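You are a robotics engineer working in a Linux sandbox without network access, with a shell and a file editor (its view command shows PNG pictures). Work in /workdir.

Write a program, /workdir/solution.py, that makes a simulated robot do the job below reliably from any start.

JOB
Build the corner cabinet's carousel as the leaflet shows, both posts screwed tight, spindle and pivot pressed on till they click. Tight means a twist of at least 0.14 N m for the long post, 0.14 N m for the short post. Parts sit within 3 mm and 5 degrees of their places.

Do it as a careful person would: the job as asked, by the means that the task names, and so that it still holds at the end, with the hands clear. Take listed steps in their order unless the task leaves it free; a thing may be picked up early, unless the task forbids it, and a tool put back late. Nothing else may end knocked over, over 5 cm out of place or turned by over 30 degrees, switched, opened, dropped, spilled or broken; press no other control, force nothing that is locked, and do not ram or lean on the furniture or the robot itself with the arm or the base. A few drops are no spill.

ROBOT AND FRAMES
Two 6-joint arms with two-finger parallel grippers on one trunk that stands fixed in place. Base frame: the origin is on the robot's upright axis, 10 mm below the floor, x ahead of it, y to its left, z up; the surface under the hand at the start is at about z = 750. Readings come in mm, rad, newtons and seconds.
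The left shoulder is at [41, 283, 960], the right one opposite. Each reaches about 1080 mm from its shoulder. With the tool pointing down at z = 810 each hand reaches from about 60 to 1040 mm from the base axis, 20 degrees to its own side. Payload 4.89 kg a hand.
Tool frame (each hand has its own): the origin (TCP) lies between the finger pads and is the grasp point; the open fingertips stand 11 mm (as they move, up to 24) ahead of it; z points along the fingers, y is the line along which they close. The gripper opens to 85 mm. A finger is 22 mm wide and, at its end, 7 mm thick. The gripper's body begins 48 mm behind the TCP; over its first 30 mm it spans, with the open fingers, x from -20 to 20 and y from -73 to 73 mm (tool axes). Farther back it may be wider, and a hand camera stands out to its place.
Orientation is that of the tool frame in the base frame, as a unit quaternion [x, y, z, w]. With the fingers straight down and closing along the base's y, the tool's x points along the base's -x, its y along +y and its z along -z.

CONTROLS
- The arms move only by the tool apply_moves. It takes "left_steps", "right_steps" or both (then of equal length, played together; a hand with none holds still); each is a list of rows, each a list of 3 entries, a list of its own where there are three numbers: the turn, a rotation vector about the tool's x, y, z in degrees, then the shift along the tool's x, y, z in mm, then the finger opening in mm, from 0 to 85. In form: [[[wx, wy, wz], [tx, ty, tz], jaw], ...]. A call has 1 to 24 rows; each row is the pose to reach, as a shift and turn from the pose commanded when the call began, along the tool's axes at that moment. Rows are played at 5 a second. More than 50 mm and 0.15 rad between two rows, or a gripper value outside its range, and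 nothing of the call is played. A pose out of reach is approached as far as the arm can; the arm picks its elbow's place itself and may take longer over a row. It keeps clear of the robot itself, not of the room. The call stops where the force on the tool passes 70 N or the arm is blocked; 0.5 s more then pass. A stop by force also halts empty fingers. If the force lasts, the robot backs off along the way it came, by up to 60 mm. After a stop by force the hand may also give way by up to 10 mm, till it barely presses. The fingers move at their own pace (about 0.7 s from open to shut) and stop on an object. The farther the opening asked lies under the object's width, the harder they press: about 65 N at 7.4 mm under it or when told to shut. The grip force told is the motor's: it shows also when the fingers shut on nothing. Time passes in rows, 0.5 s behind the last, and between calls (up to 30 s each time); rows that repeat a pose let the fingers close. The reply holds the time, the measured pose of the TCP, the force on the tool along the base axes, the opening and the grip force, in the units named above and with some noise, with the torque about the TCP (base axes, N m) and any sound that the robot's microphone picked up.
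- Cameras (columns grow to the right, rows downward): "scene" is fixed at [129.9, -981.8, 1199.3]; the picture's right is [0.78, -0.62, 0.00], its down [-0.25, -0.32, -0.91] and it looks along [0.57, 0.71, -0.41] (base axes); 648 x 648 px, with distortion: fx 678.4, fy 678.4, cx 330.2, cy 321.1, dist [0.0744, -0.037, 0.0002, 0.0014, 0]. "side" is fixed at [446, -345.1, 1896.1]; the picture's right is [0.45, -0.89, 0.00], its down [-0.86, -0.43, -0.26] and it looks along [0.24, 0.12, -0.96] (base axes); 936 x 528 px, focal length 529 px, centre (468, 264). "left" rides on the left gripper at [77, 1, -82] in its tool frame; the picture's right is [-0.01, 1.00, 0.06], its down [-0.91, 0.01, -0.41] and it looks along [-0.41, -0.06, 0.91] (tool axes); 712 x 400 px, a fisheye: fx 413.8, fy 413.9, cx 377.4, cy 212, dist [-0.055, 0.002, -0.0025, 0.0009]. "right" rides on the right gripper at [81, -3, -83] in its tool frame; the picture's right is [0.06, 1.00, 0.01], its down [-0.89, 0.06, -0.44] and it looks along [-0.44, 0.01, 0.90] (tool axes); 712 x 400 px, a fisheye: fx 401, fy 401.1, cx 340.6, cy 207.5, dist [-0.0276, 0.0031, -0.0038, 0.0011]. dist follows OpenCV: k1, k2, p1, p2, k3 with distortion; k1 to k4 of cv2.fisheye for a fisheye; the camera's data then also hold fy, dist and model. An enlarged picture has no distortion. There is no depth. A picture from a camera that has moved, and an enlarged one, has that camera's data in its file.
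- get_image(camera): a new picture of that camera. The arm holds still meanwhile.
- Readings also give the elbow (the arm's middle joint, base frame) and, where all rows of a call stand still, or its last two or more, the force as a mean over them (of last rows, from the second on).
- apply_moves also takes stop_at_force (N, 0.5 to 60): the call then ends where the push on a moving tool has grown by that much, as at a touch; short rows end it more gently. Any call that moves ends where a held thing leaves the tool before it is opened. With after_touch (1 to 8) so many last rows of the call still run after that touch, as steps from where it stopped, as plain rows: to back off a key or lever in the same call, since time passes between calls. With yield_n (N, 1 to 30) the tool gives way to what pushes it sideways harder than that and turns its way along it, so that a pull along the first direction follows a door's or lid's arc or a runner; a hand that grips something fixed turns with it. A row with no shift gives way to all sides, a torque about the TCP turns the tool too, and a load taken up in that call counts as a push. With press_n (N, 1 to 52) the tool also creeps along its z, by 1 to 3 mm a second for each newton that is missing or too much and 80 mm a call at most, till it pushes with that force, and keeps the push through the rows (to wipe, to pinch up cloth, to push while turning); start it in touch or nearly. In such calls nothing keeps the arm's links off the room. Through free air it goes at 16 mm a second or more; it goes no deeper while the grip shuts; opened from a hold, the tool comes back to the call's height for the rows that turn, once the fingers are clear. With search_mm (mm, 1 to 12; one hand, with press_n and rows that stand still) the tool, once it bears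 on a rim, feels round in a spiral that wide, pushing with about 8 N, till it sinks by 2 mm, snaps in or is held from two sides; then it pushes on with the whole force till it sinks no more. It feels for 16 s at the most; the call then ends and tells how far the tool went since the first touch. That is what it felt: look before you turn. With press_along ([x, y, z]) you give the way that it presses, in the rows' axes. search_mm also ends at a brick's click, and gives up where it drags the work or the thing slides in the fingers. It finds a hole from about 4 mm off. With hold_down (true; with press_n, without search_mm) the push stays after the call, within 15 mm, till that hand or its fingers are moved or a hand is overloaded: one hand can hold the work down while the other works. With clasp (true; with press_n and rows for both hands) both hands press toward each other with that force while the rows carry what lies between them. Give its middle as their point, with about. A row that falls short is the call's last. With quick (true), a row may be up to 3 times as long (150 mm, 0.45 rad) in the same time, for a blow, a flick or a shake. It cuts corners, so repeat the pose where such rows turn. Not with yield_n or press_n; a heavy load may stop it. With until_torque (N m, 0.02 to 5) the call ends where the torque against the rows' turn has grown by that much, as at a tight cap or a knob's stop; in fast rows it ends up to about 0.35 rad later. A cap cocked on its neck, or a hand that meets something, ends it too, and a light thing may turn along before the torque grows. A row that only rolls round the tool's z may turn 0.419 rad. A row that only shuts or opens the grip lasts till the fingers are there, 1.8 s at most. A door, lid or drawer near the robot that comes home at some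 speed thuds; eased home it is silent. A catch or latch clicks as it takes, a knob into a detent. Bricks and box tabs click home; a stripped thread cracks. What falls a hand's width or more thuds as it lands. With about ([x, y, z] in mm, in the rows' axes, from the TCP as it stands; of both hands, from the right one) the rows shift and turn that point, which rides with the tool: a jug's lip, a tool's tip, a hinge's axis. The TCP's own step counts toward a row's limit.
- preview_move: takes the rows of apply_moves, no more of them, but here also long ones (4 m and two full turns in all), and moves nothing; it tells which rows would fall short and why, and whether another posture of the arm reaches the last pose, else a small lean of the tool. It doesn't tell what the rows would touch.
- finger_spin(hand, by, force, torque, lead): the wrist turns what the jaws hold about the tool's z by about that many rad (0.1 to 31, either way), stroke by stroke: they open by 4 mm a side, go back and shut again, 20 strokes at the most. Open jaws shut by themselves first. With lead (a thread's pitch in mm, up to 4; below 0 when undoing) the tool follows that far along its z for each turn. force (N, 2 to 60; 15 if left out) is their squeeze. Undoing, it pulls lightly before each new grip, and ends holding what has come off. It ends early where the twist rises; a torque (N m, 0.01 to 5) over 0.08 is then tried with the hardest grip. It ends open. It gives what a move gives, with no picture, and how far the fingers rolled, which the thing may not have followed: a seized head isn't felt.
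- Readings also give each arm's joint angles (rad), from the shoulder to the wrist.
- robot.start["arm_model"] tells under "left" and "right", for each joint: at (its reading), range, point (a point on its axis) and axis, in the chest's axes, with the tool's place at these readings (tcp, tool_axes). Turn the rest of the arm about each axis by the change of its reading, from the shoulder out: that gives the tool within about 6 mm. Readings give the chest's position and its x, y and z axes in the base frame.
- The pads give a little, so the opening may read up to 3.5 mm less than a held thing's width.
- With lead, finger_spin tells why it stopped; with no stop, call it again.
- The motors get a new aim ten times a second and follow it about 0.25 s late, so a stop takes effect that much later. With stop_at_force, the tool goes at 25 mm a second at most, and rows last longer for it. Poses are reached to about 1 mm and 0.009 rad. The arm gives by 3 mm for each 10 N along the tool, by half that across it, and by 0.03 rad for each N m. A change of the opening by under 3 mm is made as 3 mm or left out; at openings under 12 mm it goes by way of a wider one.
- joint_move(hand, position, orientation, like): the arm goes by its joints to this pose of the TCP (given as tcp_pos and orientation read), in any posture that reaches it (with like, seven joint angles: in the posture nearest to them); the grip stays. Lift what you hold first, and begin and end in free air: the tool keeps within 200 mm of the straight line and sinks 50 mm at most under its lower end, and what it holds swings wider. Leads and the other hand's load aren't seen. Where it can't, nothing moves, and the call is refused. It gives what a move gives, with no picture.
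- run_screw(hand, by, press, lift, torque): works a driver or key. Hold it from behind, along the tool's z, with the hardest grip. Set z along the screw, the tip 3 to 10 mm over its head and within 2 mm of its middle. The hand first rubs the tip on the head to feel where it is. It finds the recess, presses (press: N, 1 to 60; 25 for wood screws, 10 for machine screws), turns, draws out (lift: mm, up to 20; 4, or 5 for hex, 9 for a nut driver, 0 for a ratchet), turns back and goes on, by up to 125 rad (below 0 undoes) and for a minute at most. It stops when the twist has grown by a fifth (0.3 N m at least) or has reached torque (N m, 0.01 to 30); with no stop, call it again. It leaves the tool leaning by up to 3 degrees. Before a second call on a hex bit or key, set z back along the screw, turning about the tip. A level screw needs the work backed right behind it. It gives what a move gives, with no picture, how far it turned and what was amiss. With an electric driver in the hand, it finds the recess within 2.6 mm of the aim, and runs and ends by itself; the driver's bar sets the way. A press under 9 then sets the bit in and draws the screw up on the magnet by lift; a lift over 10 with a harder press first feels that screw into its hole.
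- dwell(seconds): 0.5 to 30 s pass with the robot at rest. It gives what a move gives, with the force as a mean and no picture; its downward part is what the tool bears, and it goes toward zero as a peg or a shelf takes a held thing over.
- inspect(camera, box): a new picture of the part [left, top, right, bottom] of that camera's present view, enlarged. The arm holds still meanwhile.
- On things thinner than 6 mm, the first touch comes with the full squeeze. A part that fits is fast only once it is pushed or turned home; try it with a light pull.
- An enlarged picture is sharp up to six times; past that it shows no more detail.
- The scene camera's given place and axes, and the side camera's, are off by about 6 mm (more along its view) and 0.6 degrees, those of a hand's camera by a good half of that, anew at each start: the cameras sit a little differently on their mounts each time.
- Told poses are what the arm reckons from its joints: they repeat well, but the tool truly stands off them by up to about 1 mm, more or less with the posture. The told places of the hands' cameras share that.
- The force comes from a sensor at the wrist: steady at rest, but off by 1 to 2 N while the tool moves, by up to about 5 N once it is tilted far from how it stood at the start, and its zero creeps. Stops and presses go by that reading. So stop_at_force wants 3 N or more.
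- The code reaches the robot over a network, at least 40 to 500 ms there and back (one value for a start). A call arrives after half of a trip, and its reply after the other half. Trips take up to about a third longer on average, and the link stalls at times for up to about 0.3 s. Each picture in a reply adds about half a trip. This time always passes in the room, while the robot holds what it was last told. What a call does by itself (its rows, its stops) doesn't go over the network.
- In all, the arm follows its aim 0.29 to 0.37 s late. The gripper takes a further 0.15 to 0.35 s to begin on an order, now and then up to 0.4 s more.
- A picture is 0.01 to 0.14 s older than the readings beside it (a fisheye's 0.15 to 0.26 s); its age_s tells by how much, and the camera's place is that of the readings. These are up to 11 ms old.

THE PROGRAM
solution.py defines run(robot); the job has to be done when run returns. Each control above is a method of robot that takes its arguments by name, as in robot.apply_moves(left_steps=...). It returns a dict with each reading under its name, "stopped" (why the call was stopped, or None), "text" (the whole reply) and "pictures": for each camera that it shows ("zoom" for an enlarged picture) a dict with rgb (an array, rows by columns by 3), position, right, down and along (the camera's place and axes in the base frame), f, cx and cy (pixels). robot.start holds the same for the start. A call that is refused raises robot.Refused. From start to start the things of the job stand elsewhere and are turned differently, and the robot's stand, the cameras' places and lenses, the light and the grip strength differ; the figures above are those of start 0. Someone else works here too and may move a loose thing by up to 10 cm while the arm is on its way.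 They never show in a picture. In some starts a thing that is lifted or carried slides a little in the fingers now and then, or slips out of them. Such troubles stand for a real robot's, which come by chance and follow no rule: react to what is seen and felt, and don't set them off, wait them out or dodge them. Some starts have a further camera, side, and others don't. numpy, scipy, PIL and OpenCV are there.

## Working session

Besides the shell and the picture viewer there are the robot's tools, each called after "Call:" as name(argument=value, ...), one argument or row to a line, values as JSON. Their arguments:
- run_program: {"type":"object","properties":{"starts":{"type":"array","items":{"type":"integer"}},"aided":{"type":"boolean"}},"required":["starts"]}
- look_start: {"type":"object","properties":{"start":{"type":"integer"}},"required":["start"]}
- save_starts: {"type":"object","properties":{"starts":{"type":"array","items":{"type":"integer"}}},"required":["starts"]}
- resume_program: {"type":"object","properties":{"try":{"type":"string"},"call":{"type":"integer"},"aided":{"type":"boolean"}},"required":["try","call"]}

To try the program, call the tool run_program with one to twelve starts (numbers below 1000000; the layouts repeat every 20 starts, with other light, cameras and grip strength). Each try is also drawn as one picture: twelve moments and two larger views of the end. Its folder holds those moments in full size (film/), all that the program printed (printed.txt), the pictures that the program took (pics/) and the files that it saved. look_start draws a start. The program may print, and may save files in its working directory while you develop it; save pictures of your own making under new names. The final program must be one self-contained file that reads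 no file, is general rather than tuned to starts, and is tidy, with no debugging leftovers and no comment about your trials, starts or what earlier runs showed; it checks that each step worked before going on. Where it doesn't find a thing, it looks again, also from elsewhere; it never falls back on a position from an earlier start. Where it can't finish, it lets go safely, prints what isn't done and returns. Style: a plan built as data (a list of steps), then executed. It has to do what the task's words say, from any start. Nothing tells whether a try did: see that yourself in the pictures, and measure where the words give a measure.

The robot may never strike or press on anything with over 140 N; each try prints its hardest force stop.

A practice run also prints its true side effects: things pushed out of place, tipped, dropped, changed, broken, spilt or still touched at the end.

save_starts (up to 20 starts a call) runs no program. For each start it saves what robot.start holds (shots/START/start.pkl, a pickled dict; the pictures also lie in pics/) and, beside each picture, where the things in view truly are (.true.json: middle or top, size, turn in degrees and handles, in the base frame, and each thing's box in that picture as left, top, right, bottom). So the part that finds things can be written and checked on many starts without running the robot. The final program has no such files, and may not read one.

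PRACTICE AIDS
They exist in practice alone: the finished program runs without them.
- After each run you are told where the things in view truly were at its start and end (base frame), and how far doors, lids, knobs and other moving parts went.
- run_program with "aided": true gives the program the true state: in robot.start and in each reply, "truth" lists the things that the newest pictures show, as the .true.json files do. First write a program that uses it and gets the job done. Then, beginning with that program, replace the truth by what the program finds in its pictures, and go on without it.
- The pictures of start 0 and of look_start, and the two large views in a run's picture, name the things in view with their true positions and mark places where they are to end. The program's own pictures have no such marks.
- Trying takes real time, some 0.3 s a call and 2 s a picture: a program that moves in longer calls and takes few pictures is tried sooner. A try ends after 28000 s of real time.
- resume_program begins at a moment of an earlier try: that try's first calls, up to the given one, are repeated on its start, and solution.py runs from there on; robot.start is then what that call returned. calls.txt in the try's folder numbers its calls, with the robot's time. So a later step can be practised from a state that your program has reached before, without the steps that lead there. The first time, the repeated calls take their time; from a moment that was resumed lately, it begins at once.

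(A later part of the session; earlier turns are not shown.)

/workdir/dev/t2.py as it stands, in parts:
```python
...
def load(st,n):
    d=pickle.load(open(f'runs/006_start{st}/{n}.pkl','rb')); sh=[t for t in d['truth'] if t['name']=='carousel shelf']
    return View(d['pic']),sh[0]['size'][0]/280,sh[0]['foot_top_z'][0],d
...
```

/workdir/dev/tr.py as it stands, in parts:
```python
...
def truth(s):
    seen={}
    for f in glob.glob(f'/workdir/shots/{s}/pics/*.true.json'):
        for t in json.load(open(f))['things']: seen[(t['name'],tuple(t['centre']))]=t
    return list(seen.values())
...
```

```bash
cd /workdir && cat src/b_vision.py && cat dev/base0.py dev/base1.py dev/t1.py dev/t2.py dev/tr.py
```

```text
# ------------------------------------------------------------------ vision

# Ranges of warmth (log of red over blue, against a shelf's) and of brightness
# (against the picture's median) that a colour may show.
COLOURS = {
    "teal": ((-9.0, -0.3), (0.0, 9.0)),
    "dark": ((-0.6, 0.3), (0.0, 0.85)),
    "pale": ((-0.35, 0.25), (0.55, 9.0)),
    "steel": ((-0.45, 0.35), (0.2, 9.0)),
    "warm": ((0.2, 9.0), (0.2, 9.0)),
}


def sample(image, pixels):
    """Image values at pixel positions, zero outside it."""
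    flat = pixels.reshape(-1, 2).astype(np.float32)
    rows = np.pad(flat, ((0, 512 - len(flat) % 512), (0, 0))).reshape(-1, 512, 2)
    values = cv2.remap(image, rows, None, cv2.INTER_LINEAR)
    return values.reshape(-1, *image.shape[2:])[:len(flat)].reshape(*pixels.shape[:-1], *image.shape[2:])


class View:
    """An undistorted picture, its camera's place and its edges."""

    def __init__(self, picture, blockers=(), white=None):
        self.eye = np.asarray(picture["position"], float)
        self.rot = Rotation.from_matrix(np.c_[picture["right"], picture["down"], picture["along"]]).as_matrix()
        self.focal = picture["f"]
        self.centre = np.array([picture["cx"], picture["cy"]])
        self.blockers = list(blockers)  # parts that may hide what is looked for
        self.white = white  # warmth of a shelf in this camera
        self.rgb = cv2.GaussianBlur(np.asarray(picture["rgb"], np.float32), (0, 0), 0.9)
        gx, gy = (cv2.Sobel(self.rgb, cv2.CV_32F, *order, scale=1 / 8) for order in ((1, 0), (0, 1)))
        self.energy = (gx * gx + gy * gy).mean(2)
        self.slant = np.dstack([(gx * gx - gy * gy).mean(2), 2 * (gx * gy).mean(2)])
        self.grain = max(0.7, 1.8 * float(np.sqrt(np.median(self.energy))))
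        self.brightness = float(np.median(self.rgb.mean(2)))
        self.fields = {}

    def corrected(self, error):
        """The same picture with the camera shifted and turned in its own axes."""
        view = copy.copy(self)
        view.eye, view.rot = self.eye + self.rot @ error[:3], self.rot @ rotation(error[3:])
        return view

    def project(self, points):
        seen = (points - self.eye) @ self.rot
        return self.centre + self.focal * seen[..., :2] / np.maximum(seen[..., 2:], 1.0)

    def inside(self, pixels):
        return ((pixels > 3) & (pixels < np.array(self.rgb.shape[1::-1]) - 4)).all(-1)

    def pixel_size(self, points):
        return np.maximum((points - self.eye) @ self.rot[:, 2], 1.0) / self.focal

    def warmth(self, points):
        rgb = sample(self.rgb, self.project(points)) + 6
        return np.log(rgb[..., 0] / rgb[..., 2])

    def colour_share(self, part, shifts=np.zeros((1, 3))):
        """For each shift of the part, the share of its patches that show its colour."""
        patches = part.shape.patches
        if not part.upright and part.shape.period is None:
            patches = UP * part.shape.height * np.linspace(0.15, 0.85, 5)[:, None]
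        points = part.world(patches) + shifts[:, None]
        pixels = self.project(points)
        good = self.inside(pixels)
        if self.white is not None:
            shades = self.warmth(points) - self.white, sample(self.rgb, pixels).mean(-1) / self.brightness
            for shade, (low, high) in zip(shades, COLOURS[part.shape.colour]):
                good &= (low < shade) & (shade < high)
        return good.mean(1)

    def outline(self, part, alone=False):
        """Points of the part's visible edges, in its own axes, and their normals in the picture."""
        rows = part.shape.outline(part.local(self.eye))
        if not alone:
            rows = rows[self.inside(self.project(part.world(rows[:, :3])))]
        for solid in [part] if alone else [part, *self.blockers]:
            rows = rows[~solid.hides(part.world(rows[:, :3]), self.eye)]
        points = rows[:, :3]
        along = unit(self.project(part.world(points + 0.1 * rows[:, 3:])) - self.project(part.world(points)))
        return points, along[:, ::-1] * (1, -1)

    def agreement(self, part, shifts, step, most=400, alone=False):
        """For each shift of the part, how well the picture's edges run along its outline."""
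        blur = round(float(np.clip(0.45 * step / self.pixel_size(part.middle), 0.5, 6)) * 2) / 2
        if blur not in self.fields:
            field = self.slant / (self.energy + 4 * self.grain ** 2)[..., None]
            self.fields[blur] = cv2.GaussianBlur(field, (0, 0), blur)
        points, normals = self.outline(part, alone)
        if len(points) < 12:
            return np.zeros(len(shifts))
        chosen = np.linspace(0, len(points) - 1, min(most, len(points))).astype(int)
        nx, ny = normals[chosen].T
        found = sample(self.fields[blur], self.project(part.world(points[chosen]) + shifts[:, None]))
        return (found[..., 0] @ (nx * nx - ny * ny) + found[..., 1] @ (2 * nx * ny)) / len(chosen)

    def match(self, part, reach):
        """Pair outline points with edges up to reach away.

        Gives the paired points, their normals, the edges' pixels and how many points were tried.
        """
        points, normals = self.outline(part)
        span = int(np.clip(reach / self.pixel_size(part.middle), 2, 40)) + 1
        offsets = np.arange(-span, span + 1.0)
        pixels = self.project(part.world(points))
        lines = pixels[:, None] + offsets[:, None] * normals[:, None]
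        nx, ny = normals.T[..., None]
        slant, energy = sample(self.slant, lines), sample(self.energy, lines)
        across = slant[..., 0] * (nx * nx - ny * ny) + slant[..., 1] * 2 * nx * ny
        strength = np.sqrt(np.maximum(across, 0))
        before, here, after = strength[:, :-2], strength[:, 1:-1], strength[:, 2:]
        peak = (here >= before) & (here > after) & (here > self.grain) & (across > 0.6 * energy)[:, 1:-1]
        merit = peak * np.sqrt(here) * np.exp(-(offsets[1:-1] / span) ** 2 * 1.5)
        rows = np.flatnonzero(peak.any(1))
        best = rows, merit[rows].argmax(1)
        fine = 0.5 * (before[best] - after[best]) / (before[best] - 2 * here[best] + after[best])
        found = pixels[rows] + normals[rows] * (offsets[best[1] + 1] + fine)[:, None]
        return points[rows], normals[rows], found, len(points)

    def misfit(self, part, points, normals, found):
        """Distances of paired points from their edges, in units of what is to be expected."""
        world = part.world(points)
        return ((self.project(world) - found) * normals).sum(1) / np.hypot(0.5, 0.15 / self.pixel_size(world))

    def support(self, part):
        """The share of the part's outline that lies on edges of the picture."""
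        *pairs, tried = self.match(part, 0.5)
        return float((np.abs(self.misfit(part, *pairs)) < 2.5).sum() / max(tried, 30))


def fit(model, sigma, reaches=(1.5, 1.0, 0.6, 0.5)):
    """The parameters that lay the outlines onto the edges.

    model maps parameters to pairs of view and part; sigma is how far from zero each may well be.
    """
    sigma = np.asarray(sigma, float)
    x = np.zeros(len(sigma))
    for reach in reaches:
        pairs = [view.match(part, reach)[:3] for view, part in model(x)]
        worth = np.concatenate([np.full(len(p[0]), 25 / max(len(p[0]), 60)) for p in pairs])

        def misfit(x):
            return np.concatenate([view.misfit(part, *p) for (view, part), p in zip(model(x), pairs)])

        errors = misfit(x)
        slopes = np.stack([(misfit(x + 1e-3 * axis) - errors) / 1e-3 for axis in np.eye(len(x))], 1)
        step = np.zeros(len(x))
        for tolerance in np.geomspace(max(4 * reach, 1.5), 1.2, 5):
            weighted = slopes.T * (worth / (1 + ((errors + slopes @ step) / tolerance) ** 2))
            step = -np.linalg.solve(weighted @ slopes + np.diag(sigma ** -2), weighted @ errors + x / sigma ** 2)
        x += step
    return x


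def has_yaw(part):
    return part.shape.period is not None or abs(part.rot[2, 2]) < 0.98


def yaw_step(part, step):
    """The turn about the vertical that moves the part's ends by about step."""
    ends = part.world(part.shape.edges[:, :3]) - part.middle
    return np.degrees(1.5 * step / length(ends[:, :2]).max())


def settle(views, part, rise=0.05, reaches=(1.5, 1.0, 0.6, 0.5)):
    """Fit a part that is nearly in place; rise is how uncertain its height is."""
    def placed(x):
        return part.moved(x[:3], UP * x[3])

    sigma = [5, 5, rise, 5 if has_yaw(part) else 0.01]
    return placed(fit(lambda x: [(view, placed(x)) for view in views], sigma, reaches))


def snap(view, part, reach, swing=0.0):
    """Find a part that is within reach, and within swing degrees, of where it is thought to be."""
    finest = max(0.4, 0.8 * view.pixel_size(part.middle))
    while True:
        step = max(reach / 10, finest)
        turn = yaw_step(part, step)
        count = int(np.ceil(swing / turn)) if has_yaw(part) else 0
        options = [part.moved(turn=UP * turn * i) for i in range(-count, count + 1)]
        shifts = level_grid(reach, step)
        scores = np.array([view.agreement(option, shifts, step) for option in options])
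        best = np.unravel_index(scores.argmax(), scores.shape)
        part = options[best[0]].moved(shifts[best[1]])
        if step <= finest:
            return settle([view], part, reaches=(1.0, 0.6, 0.5))
        reach, swing = 2 * step, min(swing, 1.5 * turn)


def hunt(view, model, reach, count, step=None):
    """The likeliest places, with their support, of parts that rest as model does within reach of it."""
    step = step or max(1.2, 2 * view.pixel_size(model.middle))
    period = model.shape.period if model.upright else 360
    turns = np.arange(0, period, yaw_step(model, 1.3 * step)) if has_yaw(model) else [0]
    cell = level_grid(22 * step, step)
    hits = []
    for offset in level_grid(reach, 45 * step):
        part = model.moved(offset)
        if not view.inside(view.project(part.top + cell[::22])).any():
            continue
        near = cell[view.colour_share(centre_patch(part), cell) > 0] if has_yaw(model) else cell
        for turn in turns if len(near) else []:
            option = part.moved(turn=UP * turn)
            shifts = near[view.colour_share(option, near) > 0.55]
            if len(shifts):
                scores = view.agreement(option, shifts, step, most=80, alone=True)
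                hits += [(scores[i], option, shifts[i]) for i in np.argsort(-scores)[:25]]
    places, found = np.zeros((0, 3)), []
    for _, option, shift in sorted(hits, key=lambda hit: -hit[0])[:3000]:
        if len(found) < count and not (length(places - option.pos - shift) < 8 + 2 * step).any():
            places = np.vstack([places, option.pos + shift])
            found.append(snap(view, option.moved(shift), 2 * step, yaw_step(model, 1.3 * step)))
    rated = [(view.support(part), part) for part in found if view.colour_share(part)[0] > 0.55]
    return sorted(rated, key=lambda pair: -pair[0])


def centre_patch(part):
    """The part with a single colour patch, on the vertical through its middle."""
    height = part.world(part.shape.patches)[:, 2].mean() if part.upright else part.middle[2]
    shape = copy.copy(part.shape)
    shape.patches, shape.period = part.local(np.array([[*part.middle[:2], height]])), 360
    return replace(part, shape=shape)

import numpy as np, pickle, time, cv2
from scipy.spatial.transform import Rotation as Rot
DOWN=np.array([[-1.,0,0],[0,1,0],[0,0,-1]])
def rz(a): return Rot.from_euler('z',a,degrees=True).as_matrix()
def ry(a): return Rot.from_euler('y',a,degrees=True).as_matrix()
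def rx(a): return Rot.from_euler('x',a,degrees=True).as_matrix()
class Bot:
    def __init__(s,robot):
        s.r=robot; s.last=robot.start; s.jaw={h:min(85,s.last[h+'_opening']) for h in('left','right')}; s.n=0
    def pose(s,h):
        return np.array(s.last[h+'_tcp_pos']),Rot.from_quat(s.last[h+'_orientation']).as_matrix()
    def call(s,name,**k):
        r=getattr(s.r,name)(**k)
        if 'left_tcp_pos' in r: s.last=r
        return r
    def go(s,h,p,R=None,jaw=None,step=45,rstep=0.14,**k):
        if jaw is not None: s.jaw[h]=jaw
        while True:
            p0,R0=s.pose(h)
            if R is None: R=R0
            d=R0.T@(np.array(p,float)-p0); w=Rot.from_matrix(R0.T@R).as_rotvec()
            n=int(max(1,np.ceil(np.linalg.norm(d)/step),np.ceil(np.linalg.norm(w)/rstep)))
            rows=[[list(np.degrees(w)*i/n),list(d*i/n),s.jaw[h]] for i in range(1,min(n,24)+1)]
            r=s.call('apply_moves',**{h+'_steps':rows},**k)
            if n<=24 or r['stopped']: break
        p1,R1=s.pose(h)
        print(h,'go',np.round(p,1),'err',np.round(p1-p,2),np.round(np.degrees(Rot.from_matrix(R1@R.T).as_rotvec()),2),'t',r['t'],'F',r[h+'_force'],'T',r[h+'_ft_torque'],'open',r[h+'_opening'],r[h+'_grip_force'],r['stopped'],list(r['pictures']))
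        return r
    def shot(s,cam,name,box=None):
        r=s.call('get_image',camera=cam) if box is None else s.call('inspect',camera=cam,box=box)
        pic=list(r['pictures'].values())[0]
        pickle.dump(dict(pic=pic,truth=r.get('truth'),pose={h:s.pose(h) for h in('left','right')}),open(name+'.pkl','wb'))
        return r
def fish_project(pic,dirs):
    d=np.atleast_2d(dirs); r=np.hypot(d[:,0],d[:,1]); th=np.arctan2(r,d[:,2]); k=pic['dist']
    td=th*(1+k[0]*th**2+k[1]*th**4+k[2]*th**6+k[3]*th**8)
    return np.c_[pic['cx']+pic['f']*td*d[:,0]/np.maximum(r,1e-9),pic['cy']+pic['fy']*td*d[:,1]/np.maximum(r,1e-9)]
def mount(b,h):
    st=b.r.start; pic=st['pictures'][h]; R=Rot.from_quat(st[h+'_orientation']).as_matrix()
    return R.T@(pic['position']-np.array(st[h+'_tcp_pos'])),R.T@np.c_[pic['right'],pic['down'],pic['along']]
def zoom(b,h,name,P,rad):
    p,R=b.pose(h); t,M=mount(b,h); d=(R@M).T@(np.array(P,float)-p-R@t)
    pic=b.r.start['pictures'][h]; u,v=fish_project(pic,d)[0]; r=pic['f']*np.arctan(rad/np.linalg.norm(d))
    box=[max(0,u-r),max(0,v-r),min(712,u+r),min(400,v+r)]
    try: return b.shot(h,name,[int(x) for x in box])
    except b.r.Refused as e: print('refused',name,box,e)
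def view(b,h,P,yaw,tilt,dist,off=(0,0)):
    R=rz(yaw)@ry(-tilt)@DOWN; t,M=mount(b,h)
    d=np.array([off[0],off[1],1.]); d/=np.linalg.norm(d)
    p=np.array(P)-R@M@d*dist-R@t
    b.go(h,p,R)
class B2(Bot):
    def __init__(s,robot):
        Bot.__init__(s,robot); s.cmd={h:s.pose(h) for h in('left','right')}
    def show(s,h,r,tag=''):
        extra=[l for l in r['text'].split('\n') if not l.startswith(('left_','right_','chest','t:')) and 'joints allow' not in l]
        print(tag,'t',r['t'],r[h+'_tcp_pos'],'j7',r[h+'_joint angles'][6],'F',r[h+'_force'],'T',r[h+'_ft_torque'],'o',r[h+'_opening'],r[h+'_grip_force'],r['stopped'],extra)
    def sync(s,h): s.cmd[h]=s.pose(h)
    def go(s,h,p,R=None,jaw=None,step=45,rstep=0.14,tag='go',**k):
        if jaw is not None: s.jaw[h]=jaw
        while True:
            p0,R0=s.cmd[h]
            if R is None: R=R0
            d=R0.T@(np.array(p,float)-p0); w=Rot.from_matrix(R0.T@R).as_rotvec()
            n=int(max(1,np.ceil(np.linalg.norm(d)/step),np.ceil(np.linalg.norm(w)/rstep))); m=min(n,24)
            rows=[[list(np.degrees(w)*i/n),list(d*i/n),s.jaw[h]] for i in range(1,m+1)]
            r=s.call('apply_moves',**{h+'_steps':rows},**k)
            s.cmd[h]=(p0+R0@d*m/n,R0@Rot.from_rotvec(w*m/n).as_matrix())
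            if r['stopped'] or 'press_n' in k or 'yield_n' in k: s.sync(h)
            if n<=24 or r['stopped']: break
        s.show(h,r,tag); return r
    def rel(s,h,d,**k): return s.go(h,s.cmd[h][0]+np.array(d,float),**k)
    def grip(s,h,jaw): return s.rel(h,[0,0,0],jaw=jaw,tag='grip')
import sys,pickle,time
exec(open('src/a_shapes.py').read()+open('src/b_vision.py').read())
def draw(img,view,part,col,txt=''):
    P,_=view.outline(part)
    for u in view.project(part.world(P)): cv2.circle(img,tuple((u*16).round().astype(int)),8,col,-1,cv2.LINE_AA,4)
    if txt: cv2.putText(img,txt,tuple(view.project(part.top).astype(int)+[8,0]),0,.4,col,1,cv2.LINE_AA)
if __name__=='__main__':
  ims=[]
  for st in sys.argv[1:]:
    for h in('left','right'):
        d=pickle.load(open(f'runs/006_start{st}/{h}_tray.pkl','rb')); T=d['truth']
        sh=[t for t in T if t['name']=='carousel shelf']; s=sh[0]['size'][0]/280; z0=sh[0]['foot_top_z'][0]
        v=View(d['pic']); c=d['pose'][h][0]+[60,0,0]
        t=min(sh,key=lambda t:abs(t['centre'][1]-c[1])); P=np.array(t['centre'])+level_grid(80,10); P=P[v.inside(v.project(P))]
        v.white=float(np.median(v.warmth(P))); img=d['pic']['rgb'].copy()
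        print(st,h,'white',round(v.white,2),'grain',round(v.grain,2))
        L=rotation([0,90,0])
        for k,z,R,n in [('divider',4,None,8),('bearing',22,None,3),('lock ring',22,None,3),('sleeve',4,None,3),('long post',4,None,4),('short post',4,None,4),('short post',12.5,L,4),('spindle',6,None,3),('spindle',12,L,4),('pivot',22,None,3)]:
            t0=time.time()
            r=hunt(v,Part(k,SHAPES[k],np.array([c[0],c[1],z0+z*s]),np.eye(3) if R is None else R,s),300,n)
            print(f' {k}{z}:',*[f'{a:.2f}' for a,_ in r[:6 if k=="divider" else 2]],f'({time.time()-t0:.0f}s)',end='')
            for a,p in r:
                if a>.5: draw(img,v,p,(255,0,255) if a>.65 else (0,0,255),f'{k} {a:.2f}')
        print(); ims.append(img[130:560])
  cv2.imwrite('pics/a.png',np.vstack([np.hstack(ims[i:i+2]) for i in range(0,len(ims),2)])[...,::-1])
from t1 import *
def onz(v,uv,z):
    d=v.rot@np.r_[(np.array(uv)-v.centre)/v.focal,1]; return v.eye+d*(z-v.eye[2])/d[2]
def load(st,n):
    d=pickle.load(open(f'runs/006_start{st}/{n}.pkl','rb')); sh=[t for t in d['truth'] if t['name']=='carousel shelf']
    return View(d['pic']),sh[0]['size'][0]/280,sh[0]['foot_top_z'][0],d
if __name__=='__main__':
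  for st,n,y0,x0,cs in [(1,'left_tray',0,0,[(191,196),(563,215),(545,337),(207,318)]),(12,'left_tray',430,0,[(161,679),(521,677),(507,796),(177,805)]),(12,'right_tray',430,712,[(881,700),(1225,577),(1249,697),(944,804)]),(18,'right_tray',860,712,[(842,1082),(1233,1084),(1214,1212),(865,1216)])]:
    v,s,z0,_=load(st,n); P=np.array([onz(v,(c[0]-x0,c[1]-y0+130),z0+22*s) for c in cs]); print(st,n,(length(P-np.roll(P,1,0))/s).round(1))
  ims=[]
  for st,uv in [(12,(1088-712,585-300)),(1,(1025-712,145+130)),(12,(927-712,594-300)),(18,(912-712,1032-730))]:
    v,s,z0,_=load(st,'right_tray'); c=onz(v,uv,z0+12*s); v,_,_,d=load(st,'right_trayA')
    p=max((hunt(v,Part(k,SHAPES[k],c,rotation([0,90,0]),s),10,3) or [(0,0)])[0] for k in (['spindle'] if len(ims)<2 else ['short post']))[1]
    e=p.rot[:,2]; n=np.cross(UP,e); X,Y=np.meshgrid(np.arange(-50,50,.125),np.arange(-20,20,.125))
    im=sample(d['pic']['rgb'],v.project(c+s*(X[...,None]*e+Y[...,None]*n))); im=np.clip(im*2.2,0,255).astype(np.uint8).copy(); im[::80,::4]=255; im[::4,::80]=255; ims.append(im)
  cv2.imwrite('pics/a.png',np.vstack([np.hstack(ims[:2]),np.hstack(ims[2:])])[...,::-1])
  S=pickle.load(open('shots/0/start.pkl','rb'))['pictures']; a,b=View(S['scene']),View(S['side']); c=View(pickle.load(open('runs/002_start0/leaf0.pkl','rb'))['pic'])
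  def tri(obs):
    A=np.zeros((3,3));B=np.zeros(3)
    for v,uv in obs:
        d=unit(v.rot@np.r_[(np.array(uv)-v.centre)/v.focal,1]); M=np.eye(3)-np.outer(d,d); A+=M; B+=M@v.eye
    return np.linalg.solve(A,B).round()
  print(tri([(a,(394,123)),(b,(454,5))]),tri([(a,(588,150)),(b,(654,78))]),onz(c,(612,206),753),onz(c,(0,184),753))
import json,glob,numpy as np
def truth(s):
    seen={}
    for f in glob.glob(f'/workdir/shots/{s}/pics/*.true.json'):
        for t in json.load(open(f))['things']: seen[(t['name'],tuple(t['centre']))]=t
    return list(seen.values())
if __name__=='__main__':
  for s in range(20):
    T=truth(s); sh=sorted([np.array(t['centre'][:2]) for t in T if t['name']=='carousel shelf'],key=lambda p:p[1])
    o=(sh[0]+sh[1])/2; u=(sh[1]-sh[0]); L=np.linalg.norm(u); u/=L; v=np.array([u[1],-u[0]])
    f=lambda n:[(int((np.array(t['centre'][:2])-o)@v),int((np.array(t['centre'][:2])-o)@u)) for t in T if t['name']==n]
    print(s,o,int(L),int(np.degrees(np.arctan2(v[1],v[0]))),f('carousel base'),f('lock ring'),f('spacer sleeve'))
```

View /workdir/start0/pics/000_scene.png

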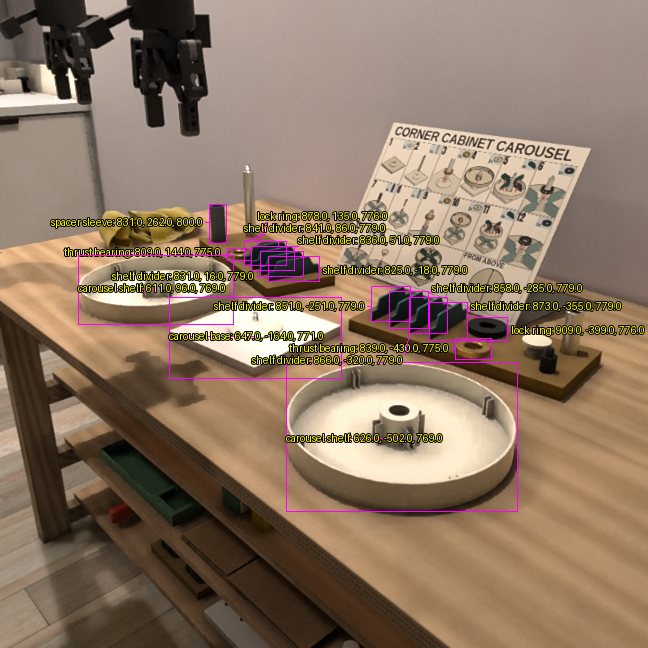

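```bash
cd /workdir && ls runs runs/002_start0 runs/006_start1 dev pics shots/0 shots/0/pics && cat pm.py mont.py && cat dev/e5.py && python3 pm.py runs/006_start12 2 712 left_wide right_wide left_tray right_tray
```

```text
dev:
base0.py
base1.py
cal0r.npy
e1.py
e2.py
e3.py
e4.py
e5.py
m1.py
m2.py
m3.py
t1.py
t2.py
tr.py

pics:
a.png
b.png
side0.png
side1.png

runs:
002_start0
003_start0
004_start0
005_start0
006_start1
006_start12
006_start14
006_start18
006_start3
006_start7

runs/002_start0:
calls.txt
film
film.png
leaf.pkl
leaf0.pkl
leaf1.pkl
leaf2.pkl
leaf3.pkl
leaf4.pkl
leaf5.pkl
leaf6.pkl
leaf_side.pkl
pics
printed.txt
sc1.pkl
sc2.pkl
sc3.pkl
sc4.pkl
solution.py
tray_l.pkl
tray_r.pkl

runs/006_start1:
calls.txt
film
film.png
left_tray.pkl
left_trayA.pkl
left_trayB.pkl
left_wide.pkl
pics
printed.txt
right_tray.pkl
right_trayA.pkl
right_trayB.pkl
right_wide.pkl
solution.py

shots/0:
pics
start.pkl

shots/0/pics:
000_left.json
000_left.png
000_left.true.json
000_right.json
000_right.png
000_right.true.json
000_scene.json
000_scene.png
000_scene.true.json
000_side.json
000_side.png
000_side.true.json
import sys,pickle
from PIL import Image, ImageDraw
# pm.py dir cols width names...
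d,cols,w=sys.argv[1],int(sys.argv[2]),int(sys.argv[3])
ims=[Image.fromarray(pickle.load(open(f'{d}/{f}.pkl','rb'))['pic']['rgb']) for f in sys.argv[4:]]
ims=[i.resize((w,int(w*i.size[1]/i.size[0])),Image.LANCZOS) for i in ims]
for i,f in zip(ims,sys.argv[4:]): ImageDraw.Draw(i).text((3,3),f[-36:],fill=(255,0,255))
rows=[ims[i:i+cols] for i in range(0,len(ims),cols)]
hs=[max(i.size[1] for i in r) for r in rows]
M=Image.new('RGB',(cols*w,sum(hs)))
y=0
for r,h in zip(rows,hs):
    for k,i in enumerate(r): M.paste(i,(k*w,y))
    y+=h
M.save('pics/a.png')
import sys
from PIL import Image, ImageDraw
# mont.py out cols width files...
out,cols,w=sys.argv[1],int(sys.argv[2]),int(sys.argv[3])
ims=[Image.open(f).convert('RGB') for f in sys.argv[4:]]
ims=[i.resize((w,int(w*i.size[1]/i.size[0])),Image.LANCZOS) for i in ims]
for i,f in zip(ims,sys.argv[4:]): ImageDraw.Draw(i).text((3,3),f[-36:],fill=(255,0,255))
rows=[ims[i:i+cols] for i in range(0,len(ims),cols)]
hs=[max(i.size[1] for i in r) for r in rows]
M=Image.new('RGB',(cols*w,sum(hs)))
y=0
for r,h in zip(rows,hs):
    for k,i in enumerate(r): M.paste(i,(k*w,y))
    y+=h
M.save(out)
def run(robot):
    b=B2(robot); b.show=lambda *a:None
    T=robot.start['truth']
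    for h,sg in(('left',1),('right',-1)):
        b.go(h,[450,sg*280-60,1200],DOWN); b.shot(h,h+'_wide',[0,0,712,300])
    sh=sorted([np.array(t['centre'][:2]) for t in T if t['name']=='carousel shelf'],key=lambda p:p[1])
    o=(sh[0]+sh[1])/2; u=(sh[1]-sh[0]); u/=np.linalg.norm(u); v=np.array([u[1],-u[0]]); yaw=np.degrees(np.arctan2(v[1],v[0]))
    for h,sg in(('left',1),('right',-1)):
        c=o+v*190+u*sg*250
        b.go(h,[*c,1120],rz(yaw)@DOWN); b.shot(h,h+'_tray',[130,0,580,330])
        b.shot(h,h+'_trayA',[130,30,400,300]);b.shot(h,h+'_trayB',[310,30,580,300])
```

View /workdir/pics/a.png

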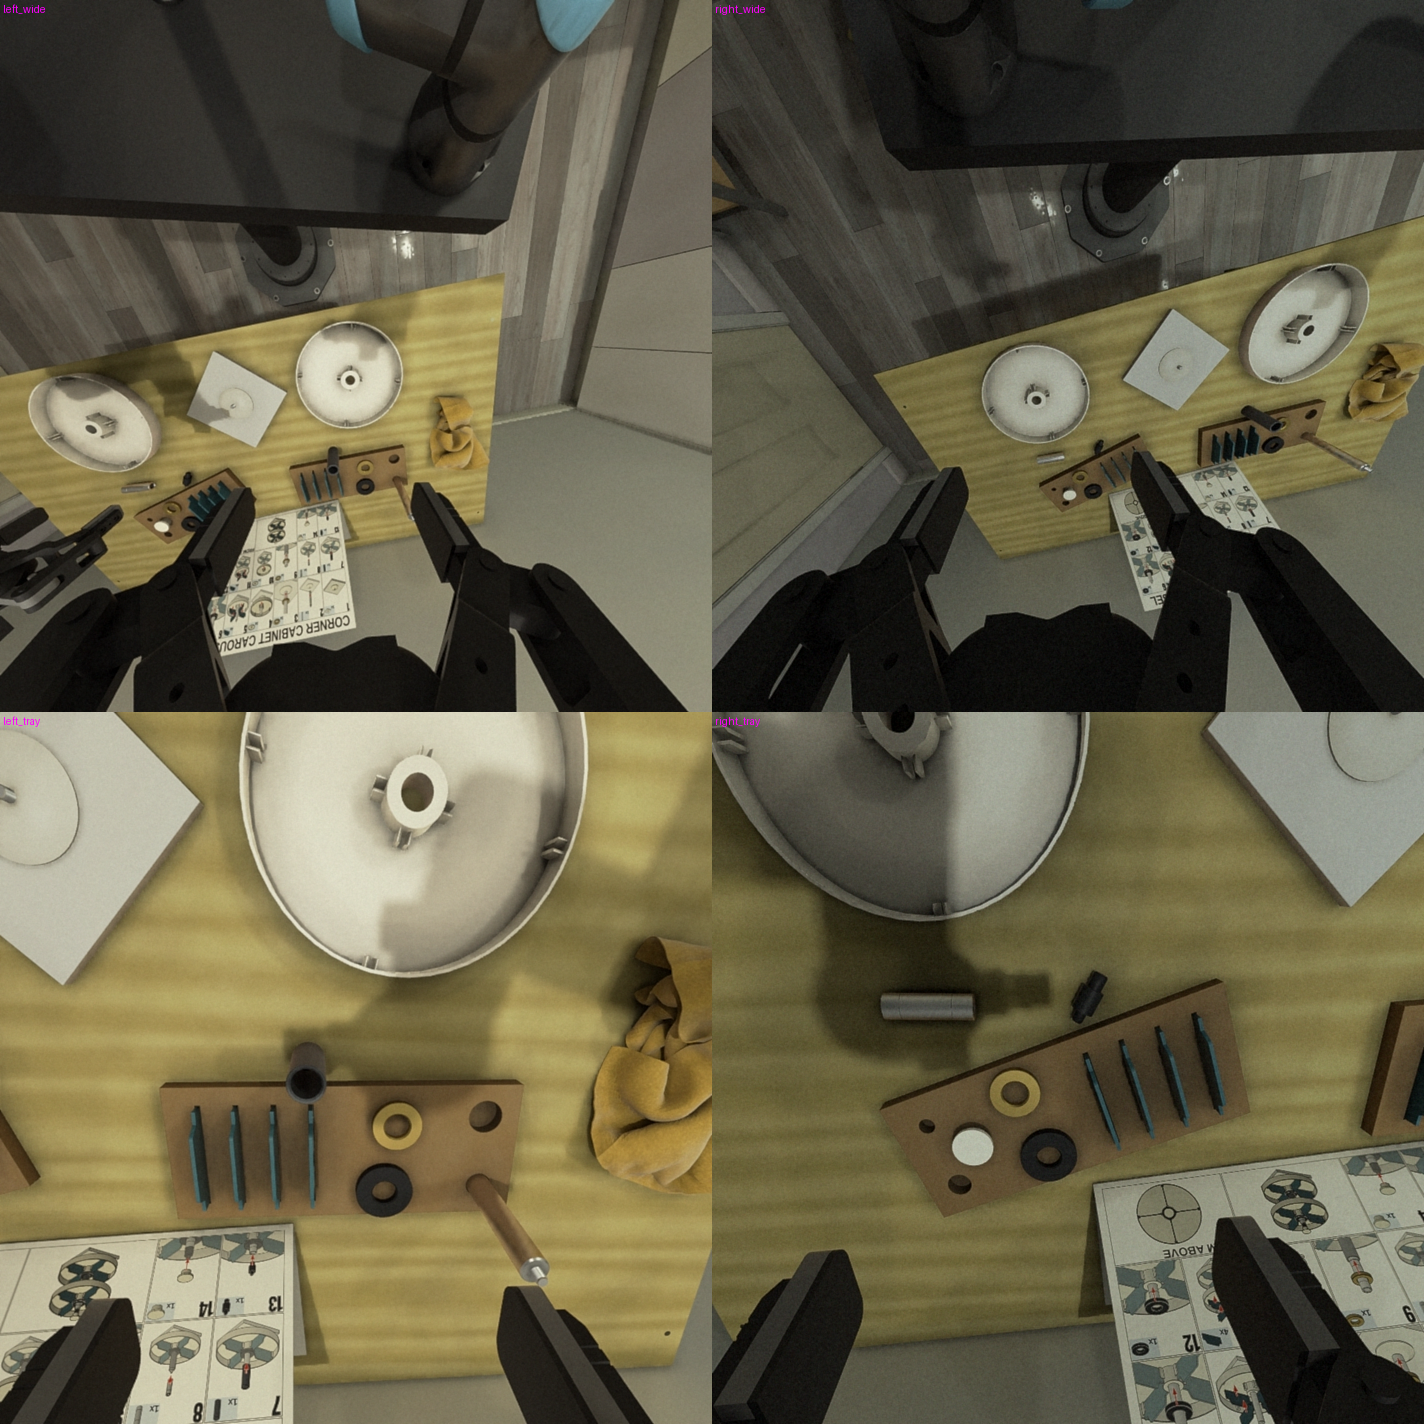

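```bash
cd /workdir && python3 pm.py runs/002_start0 2 712 leaf leaf0 tray_l tray_r && python3 - <<'E'
import pickle
S=pickle.load(open('shots/0/start.pkl','rb'))
print(S.keys()); print(S['arm_model']); print(S['text'][:1500])
print({k:(v if k!='rgb' else v.shape) for k,v in S['pictures']['left'].items()})
E
```

```text
dict_keys(['stopped', 'text', 't', 'left_tcp_pos', 'left_orientation', 'left_force', 'left_ft_torque', 'left_opening', 'left_grip_force', 'left_joint angles', 'left_elbow', 'right_tcp_pos', 'right_orientation', 'right_force', 'right_ft_torque', 'right_opening', 'right_grip_force', 'right_joint angles', 'right_elbow', 'chest position', 'chest axes', 'pictures', 'arm_model'])
{'left': {'at': [0.13875, 0.07069, 0.0, 1.65335, 1.72526, 1.56957, 0.13666], 'range': [[-2.96706, 2.96706], [-1.65806, 1.95477], [0.0, 0.0], [0.03491, 2.86234], [-1.15192, 4.76475], [-2.96706, 2.96706], [-3.05433, 3.05433]], 'point': [[60.0, 420.0, 0.0], [40.9, 283.3, 0.0], [40.9, 283.3, 0.0], [88.8, 408.9, 423.9], [472.4, 355.3, 364.1], [454.9, 229.6, 364.1], [554.0, 215.6, 264.2]], 'axis': [[0.0, 0.0, -1.0], [0.1383, 0.9904, 0.0], [0.0, 0.0, 0.0], [0.1383, 0.9904, 0.0], [-0.1383, -0.9904, 0.0], [0.9904, -0.1383, 0.0012], [-0.0011, 0.0013, 1.0]], 'slides': [False, False, False, False, False, False, False], 'tcp': [554.2, 215.4, 122.2], 'tool_axes': [[-1.0, 0.002, -0.0011], [0.002, 1.0, -0.0013], [0.0011, -0.0013, -1.0]]}, 'right': {'at': [0.21747, 0.06004, 0.0, 1.66487, 1.72386, 1.57097, 0.21852], 'range': [[-2.96706, 2.96706], [-1.65806, 1.95477], [0.0, 0.0], [0.03491, 2.86234], [-1.15192, 4.76475], [-2.96706, 2.96706], [-3.05433, 3.05433]], 'point': [[60.0, -420.0, 0.0], [30.2, -285.3, 0.0], [30.2, -285.3, 0.0], [83.4, -407.7, 424.2], [461.6, -324.1, 364.0], [434.2, -200.1, 364.0],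 [531.8, -178.6, 263.9]], 'axis': [[0.0, 0.0, 1.0], [-0.2157, 0.9765, 0.0], [0.0, 0.0, 0.0], [-0.2157, 0.9765, 0.0], [0.2157, -0.9765, 0.0], [-0.9765, -0.2157, 0.0012], [-0.0011, -0.0005, -1.0]], 'slides': [False, False, False, False, False, False, False], 'tcp': [531.6, -178.6, 121.9], 'tool_axes': [[-1.0, 0.0011, 0.0011], [0.0011, 1.0, -0.0005], [-0.0011, -0.0005, -1.0]]}}
t: 0.0
left_tcp_pos: [554.3, 215.0, 1082.2]
left_orientation: [0.001, 1.0, -0.001, 0.001]
left_force: [0.0, 0.0, 0.0]
left_ft_torque: [0.0, 0.0, 0.0]
left_opening: 85.3
left_grip_force: 0.0
left_joint angles: [0.138, 0.07, 0.0, 1.653, 1.726, 1.569, 0.136]
left_elbow: [88.9, 409.0, 1383.9]
right_tcp_pos: [531.6, -178.9, 1081.9]
right_orientation: [0.001, 1.0, 0.0, -0.001]
right_force: [0.0, 0.0, 0.0]
right_ft_torque: [0.0, 0.0, 0.0]
right_opening: 85.3
right_grip_force: 0.1
right_joint angles: [0.218, 0.059, 0.0, 1.665, 1.724, 1.571, 0.218]
right_elbow: [83.0, -407.9, 1383.9]
chest position: [-0.1, -0.2, 960.2]
chest axes: [[1.0, -0.0004, 0.0], [0.0004, 1.0, 0.0], [0.0, 0.0, 1.0]]
{'position': array([ 477.1,  217.8, 1163.1]), 'right': array([ 0.0148,  0.9983, -0.0564]), 'down': array([0.9136, 0.0094, 0.4065]), 'along': array([ 0.4064, -0.0575, -0.9119]), 'f': 413.8, 'cx': 377.4, 'cy': 212.0, 'fy': 413.9, 'dist': array([-0.055 ,  0.002 , -0.0025,  0.0009]), 'model': 'fisheye', 'age_s': 0.229, 'rgb': (400, 712, 3)}
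```

View /workdir/pics/a.png

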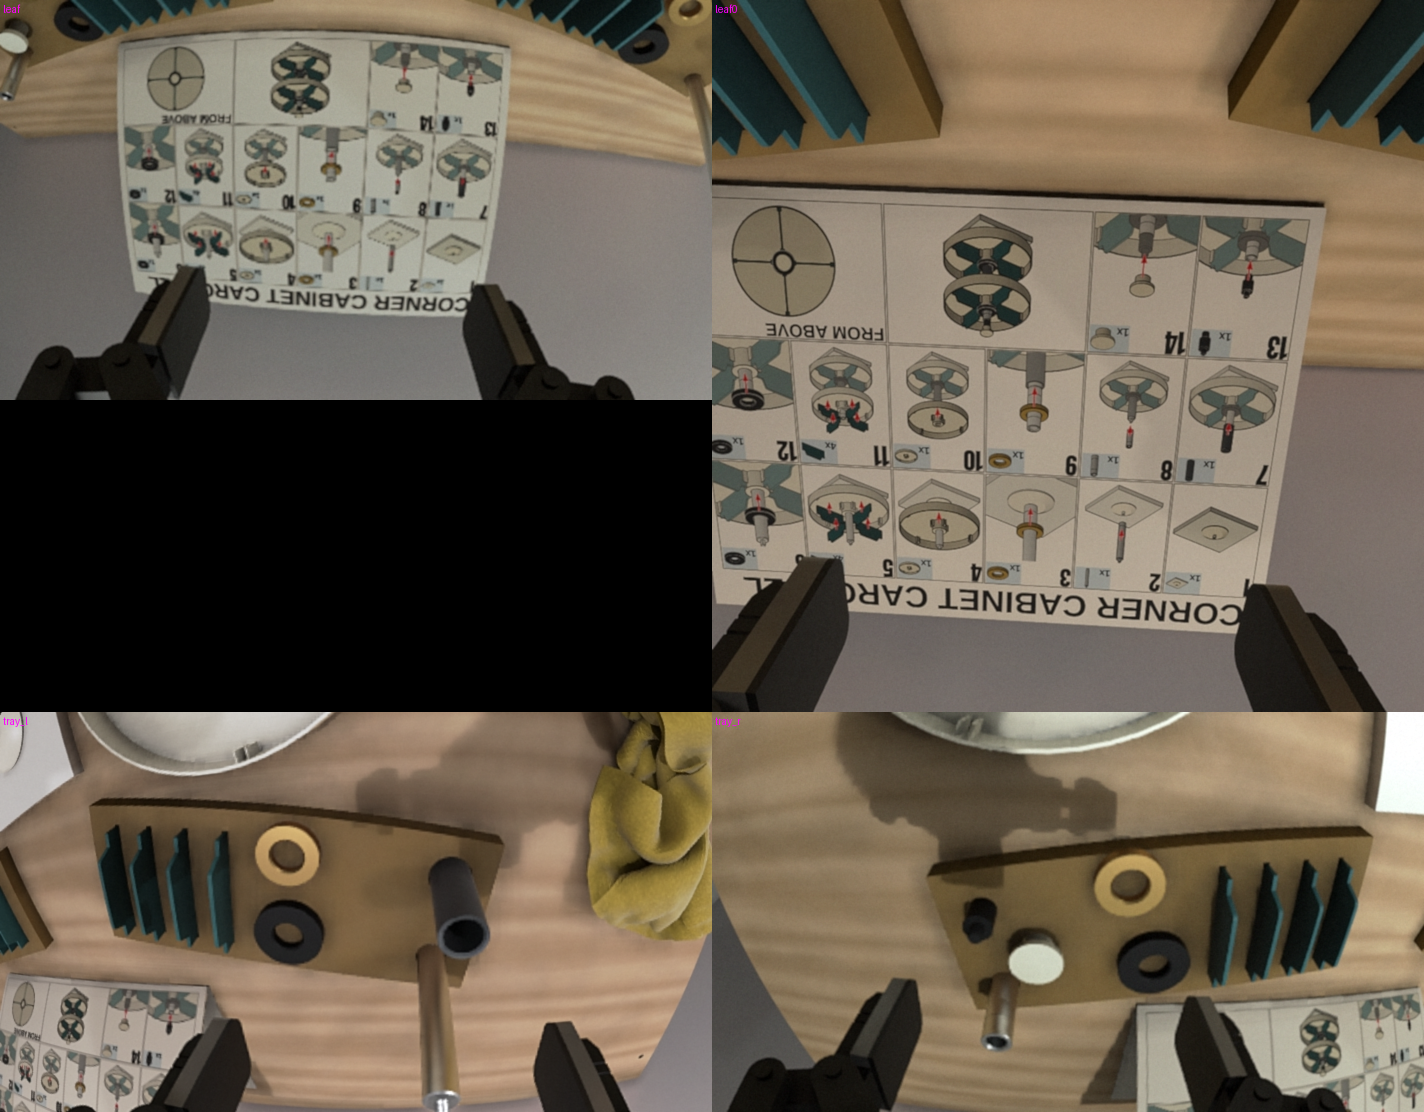

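```bash
cd /workdir && python3 - <<'E'
import sys; sys.path.insert(0,'dev')
from tr import *
L=np.array([60,420]);R=np.array([60,-420])
for s in range(20):
    T=truth(s); b=[np.array(t['centre'][:2]) for t in T if t['name']=='carousel base'][0]
    f=lambda n:sorted(int(min(np.linalg.norm(t['centre'][:2]-L),np.linalg.norm(t['centre'][:2]-R))) for t in T if t['name']==n)
    d=sorted([t['centre'][:2] for t in T if t['name']=='shelf divider'],key=lambda p:-p[1])
    print(s,'base',int(np.linalg.norm(b-L)),int(np.linalg.norm(b-R)),'shelf',f('carousel shelf'),'ring',f('lock ring'),'sl',f('spacer sleeve'),'div',[(int(np.linalg.norm(p-L)),int(np.linalg.norm(p-R))) for p in d[3:5]],set(t['name'] for t in T)-{'carousel base','carousel shelf','lock ring','spacer sleeve','shelf divider','thrust bearing'})
print(T[0])
E
```

```text
0 base 828 640 shelf [571, 639] ring [849, 866] sl [787] div [(881, 864), (1037, 808)] set()
1 base 747 599 shelf [525, 585] ring [850, 931] sl [693] div [(873, 925), (1001, 889)] set()
2 base 723 621 shelf [472, 535] ring [689, 857] sl [577] div [(811, 878), (935, 826)] set()
3 base 808 610 shelf [496, 569] ring [800, 887] sl [704] div [(834, 820), (1002, 785)] set()
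4 base 704 623 shelf [448, 523] ring [745, 841] sl [765] div [(852, 846), (977, 759)] set()
5 base 639 674 shelf [510, 577] ring [802, 918] sl [711] div [(839, 968), (935, 885)] set()
6 base 754 433 shelf [347, 485] ring [667, 789] sl [687] div [(825, 692), (992, 642)] set()
7 base 713 473 shelf [423, 498] ring [733, 776] sl [677] div [(870, 800), (960, 696)] set()
8 base 840 551 shelf [421, 681] ring [754, 948] sl [891] div [(1016, 817), (1117, 732)] set()
9 base 805 479 shelf [412, 674] ring [749, 923] sl [825] div [(980, 820), (1075, 707)] set()
10 base 754 626 shelf [523, 530] ring [845, 867] sl [784] div [(879, 933), (986, 841)] set()
11 base 694 669 shelf [486, 646] ring [749, 915] sl [658] div [(819, 954), (960, 883)] set()
12 base 655 617 shelf [441, 535] ring [755, 893] sl [665] div [(799, 926), (915, 826)] set()
13 base 821 469 shelf [491, 623] ring [766, 910] sl [867] div [(986, 765), (1088, 700)] set()
14 base 620 628 shelf [407, 577] ring [729, 909] sl [619] div [(775, 936), (891, 888)] set()
15 base 749 465 shelf [308, 503] ring [671, 851] sl [778] div [(856, 729), (966, 645)] set()
16 base 628 482 shelf [389, 438] ring [698, 713] sl [590] div [(764, 758), (901, 687)] set()
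17 base 783 690 shelf [519, 656] ring [849, 919] sl [769] div [(834, 930), (995, 879)] set()
18 base 525 615 shelf [343, 499] ring [672, 827] sl [589] div [(668, 872), (834, 827)] set()
19 base 774 416 shelf [427, 621] ring [724, 894] sl [798] div [(935, 738), (1048, 635)] set()
{'name': 'carousel base', 'centre': [442.0, -254.0, 758.0], 'size': [199.0, 199.0, 46.0], 'yaw': -83.0, 'tilt': 0, 'foot_top_z': [735.0, 781.0], 'box': [-46, -86, 157, 155]}
```

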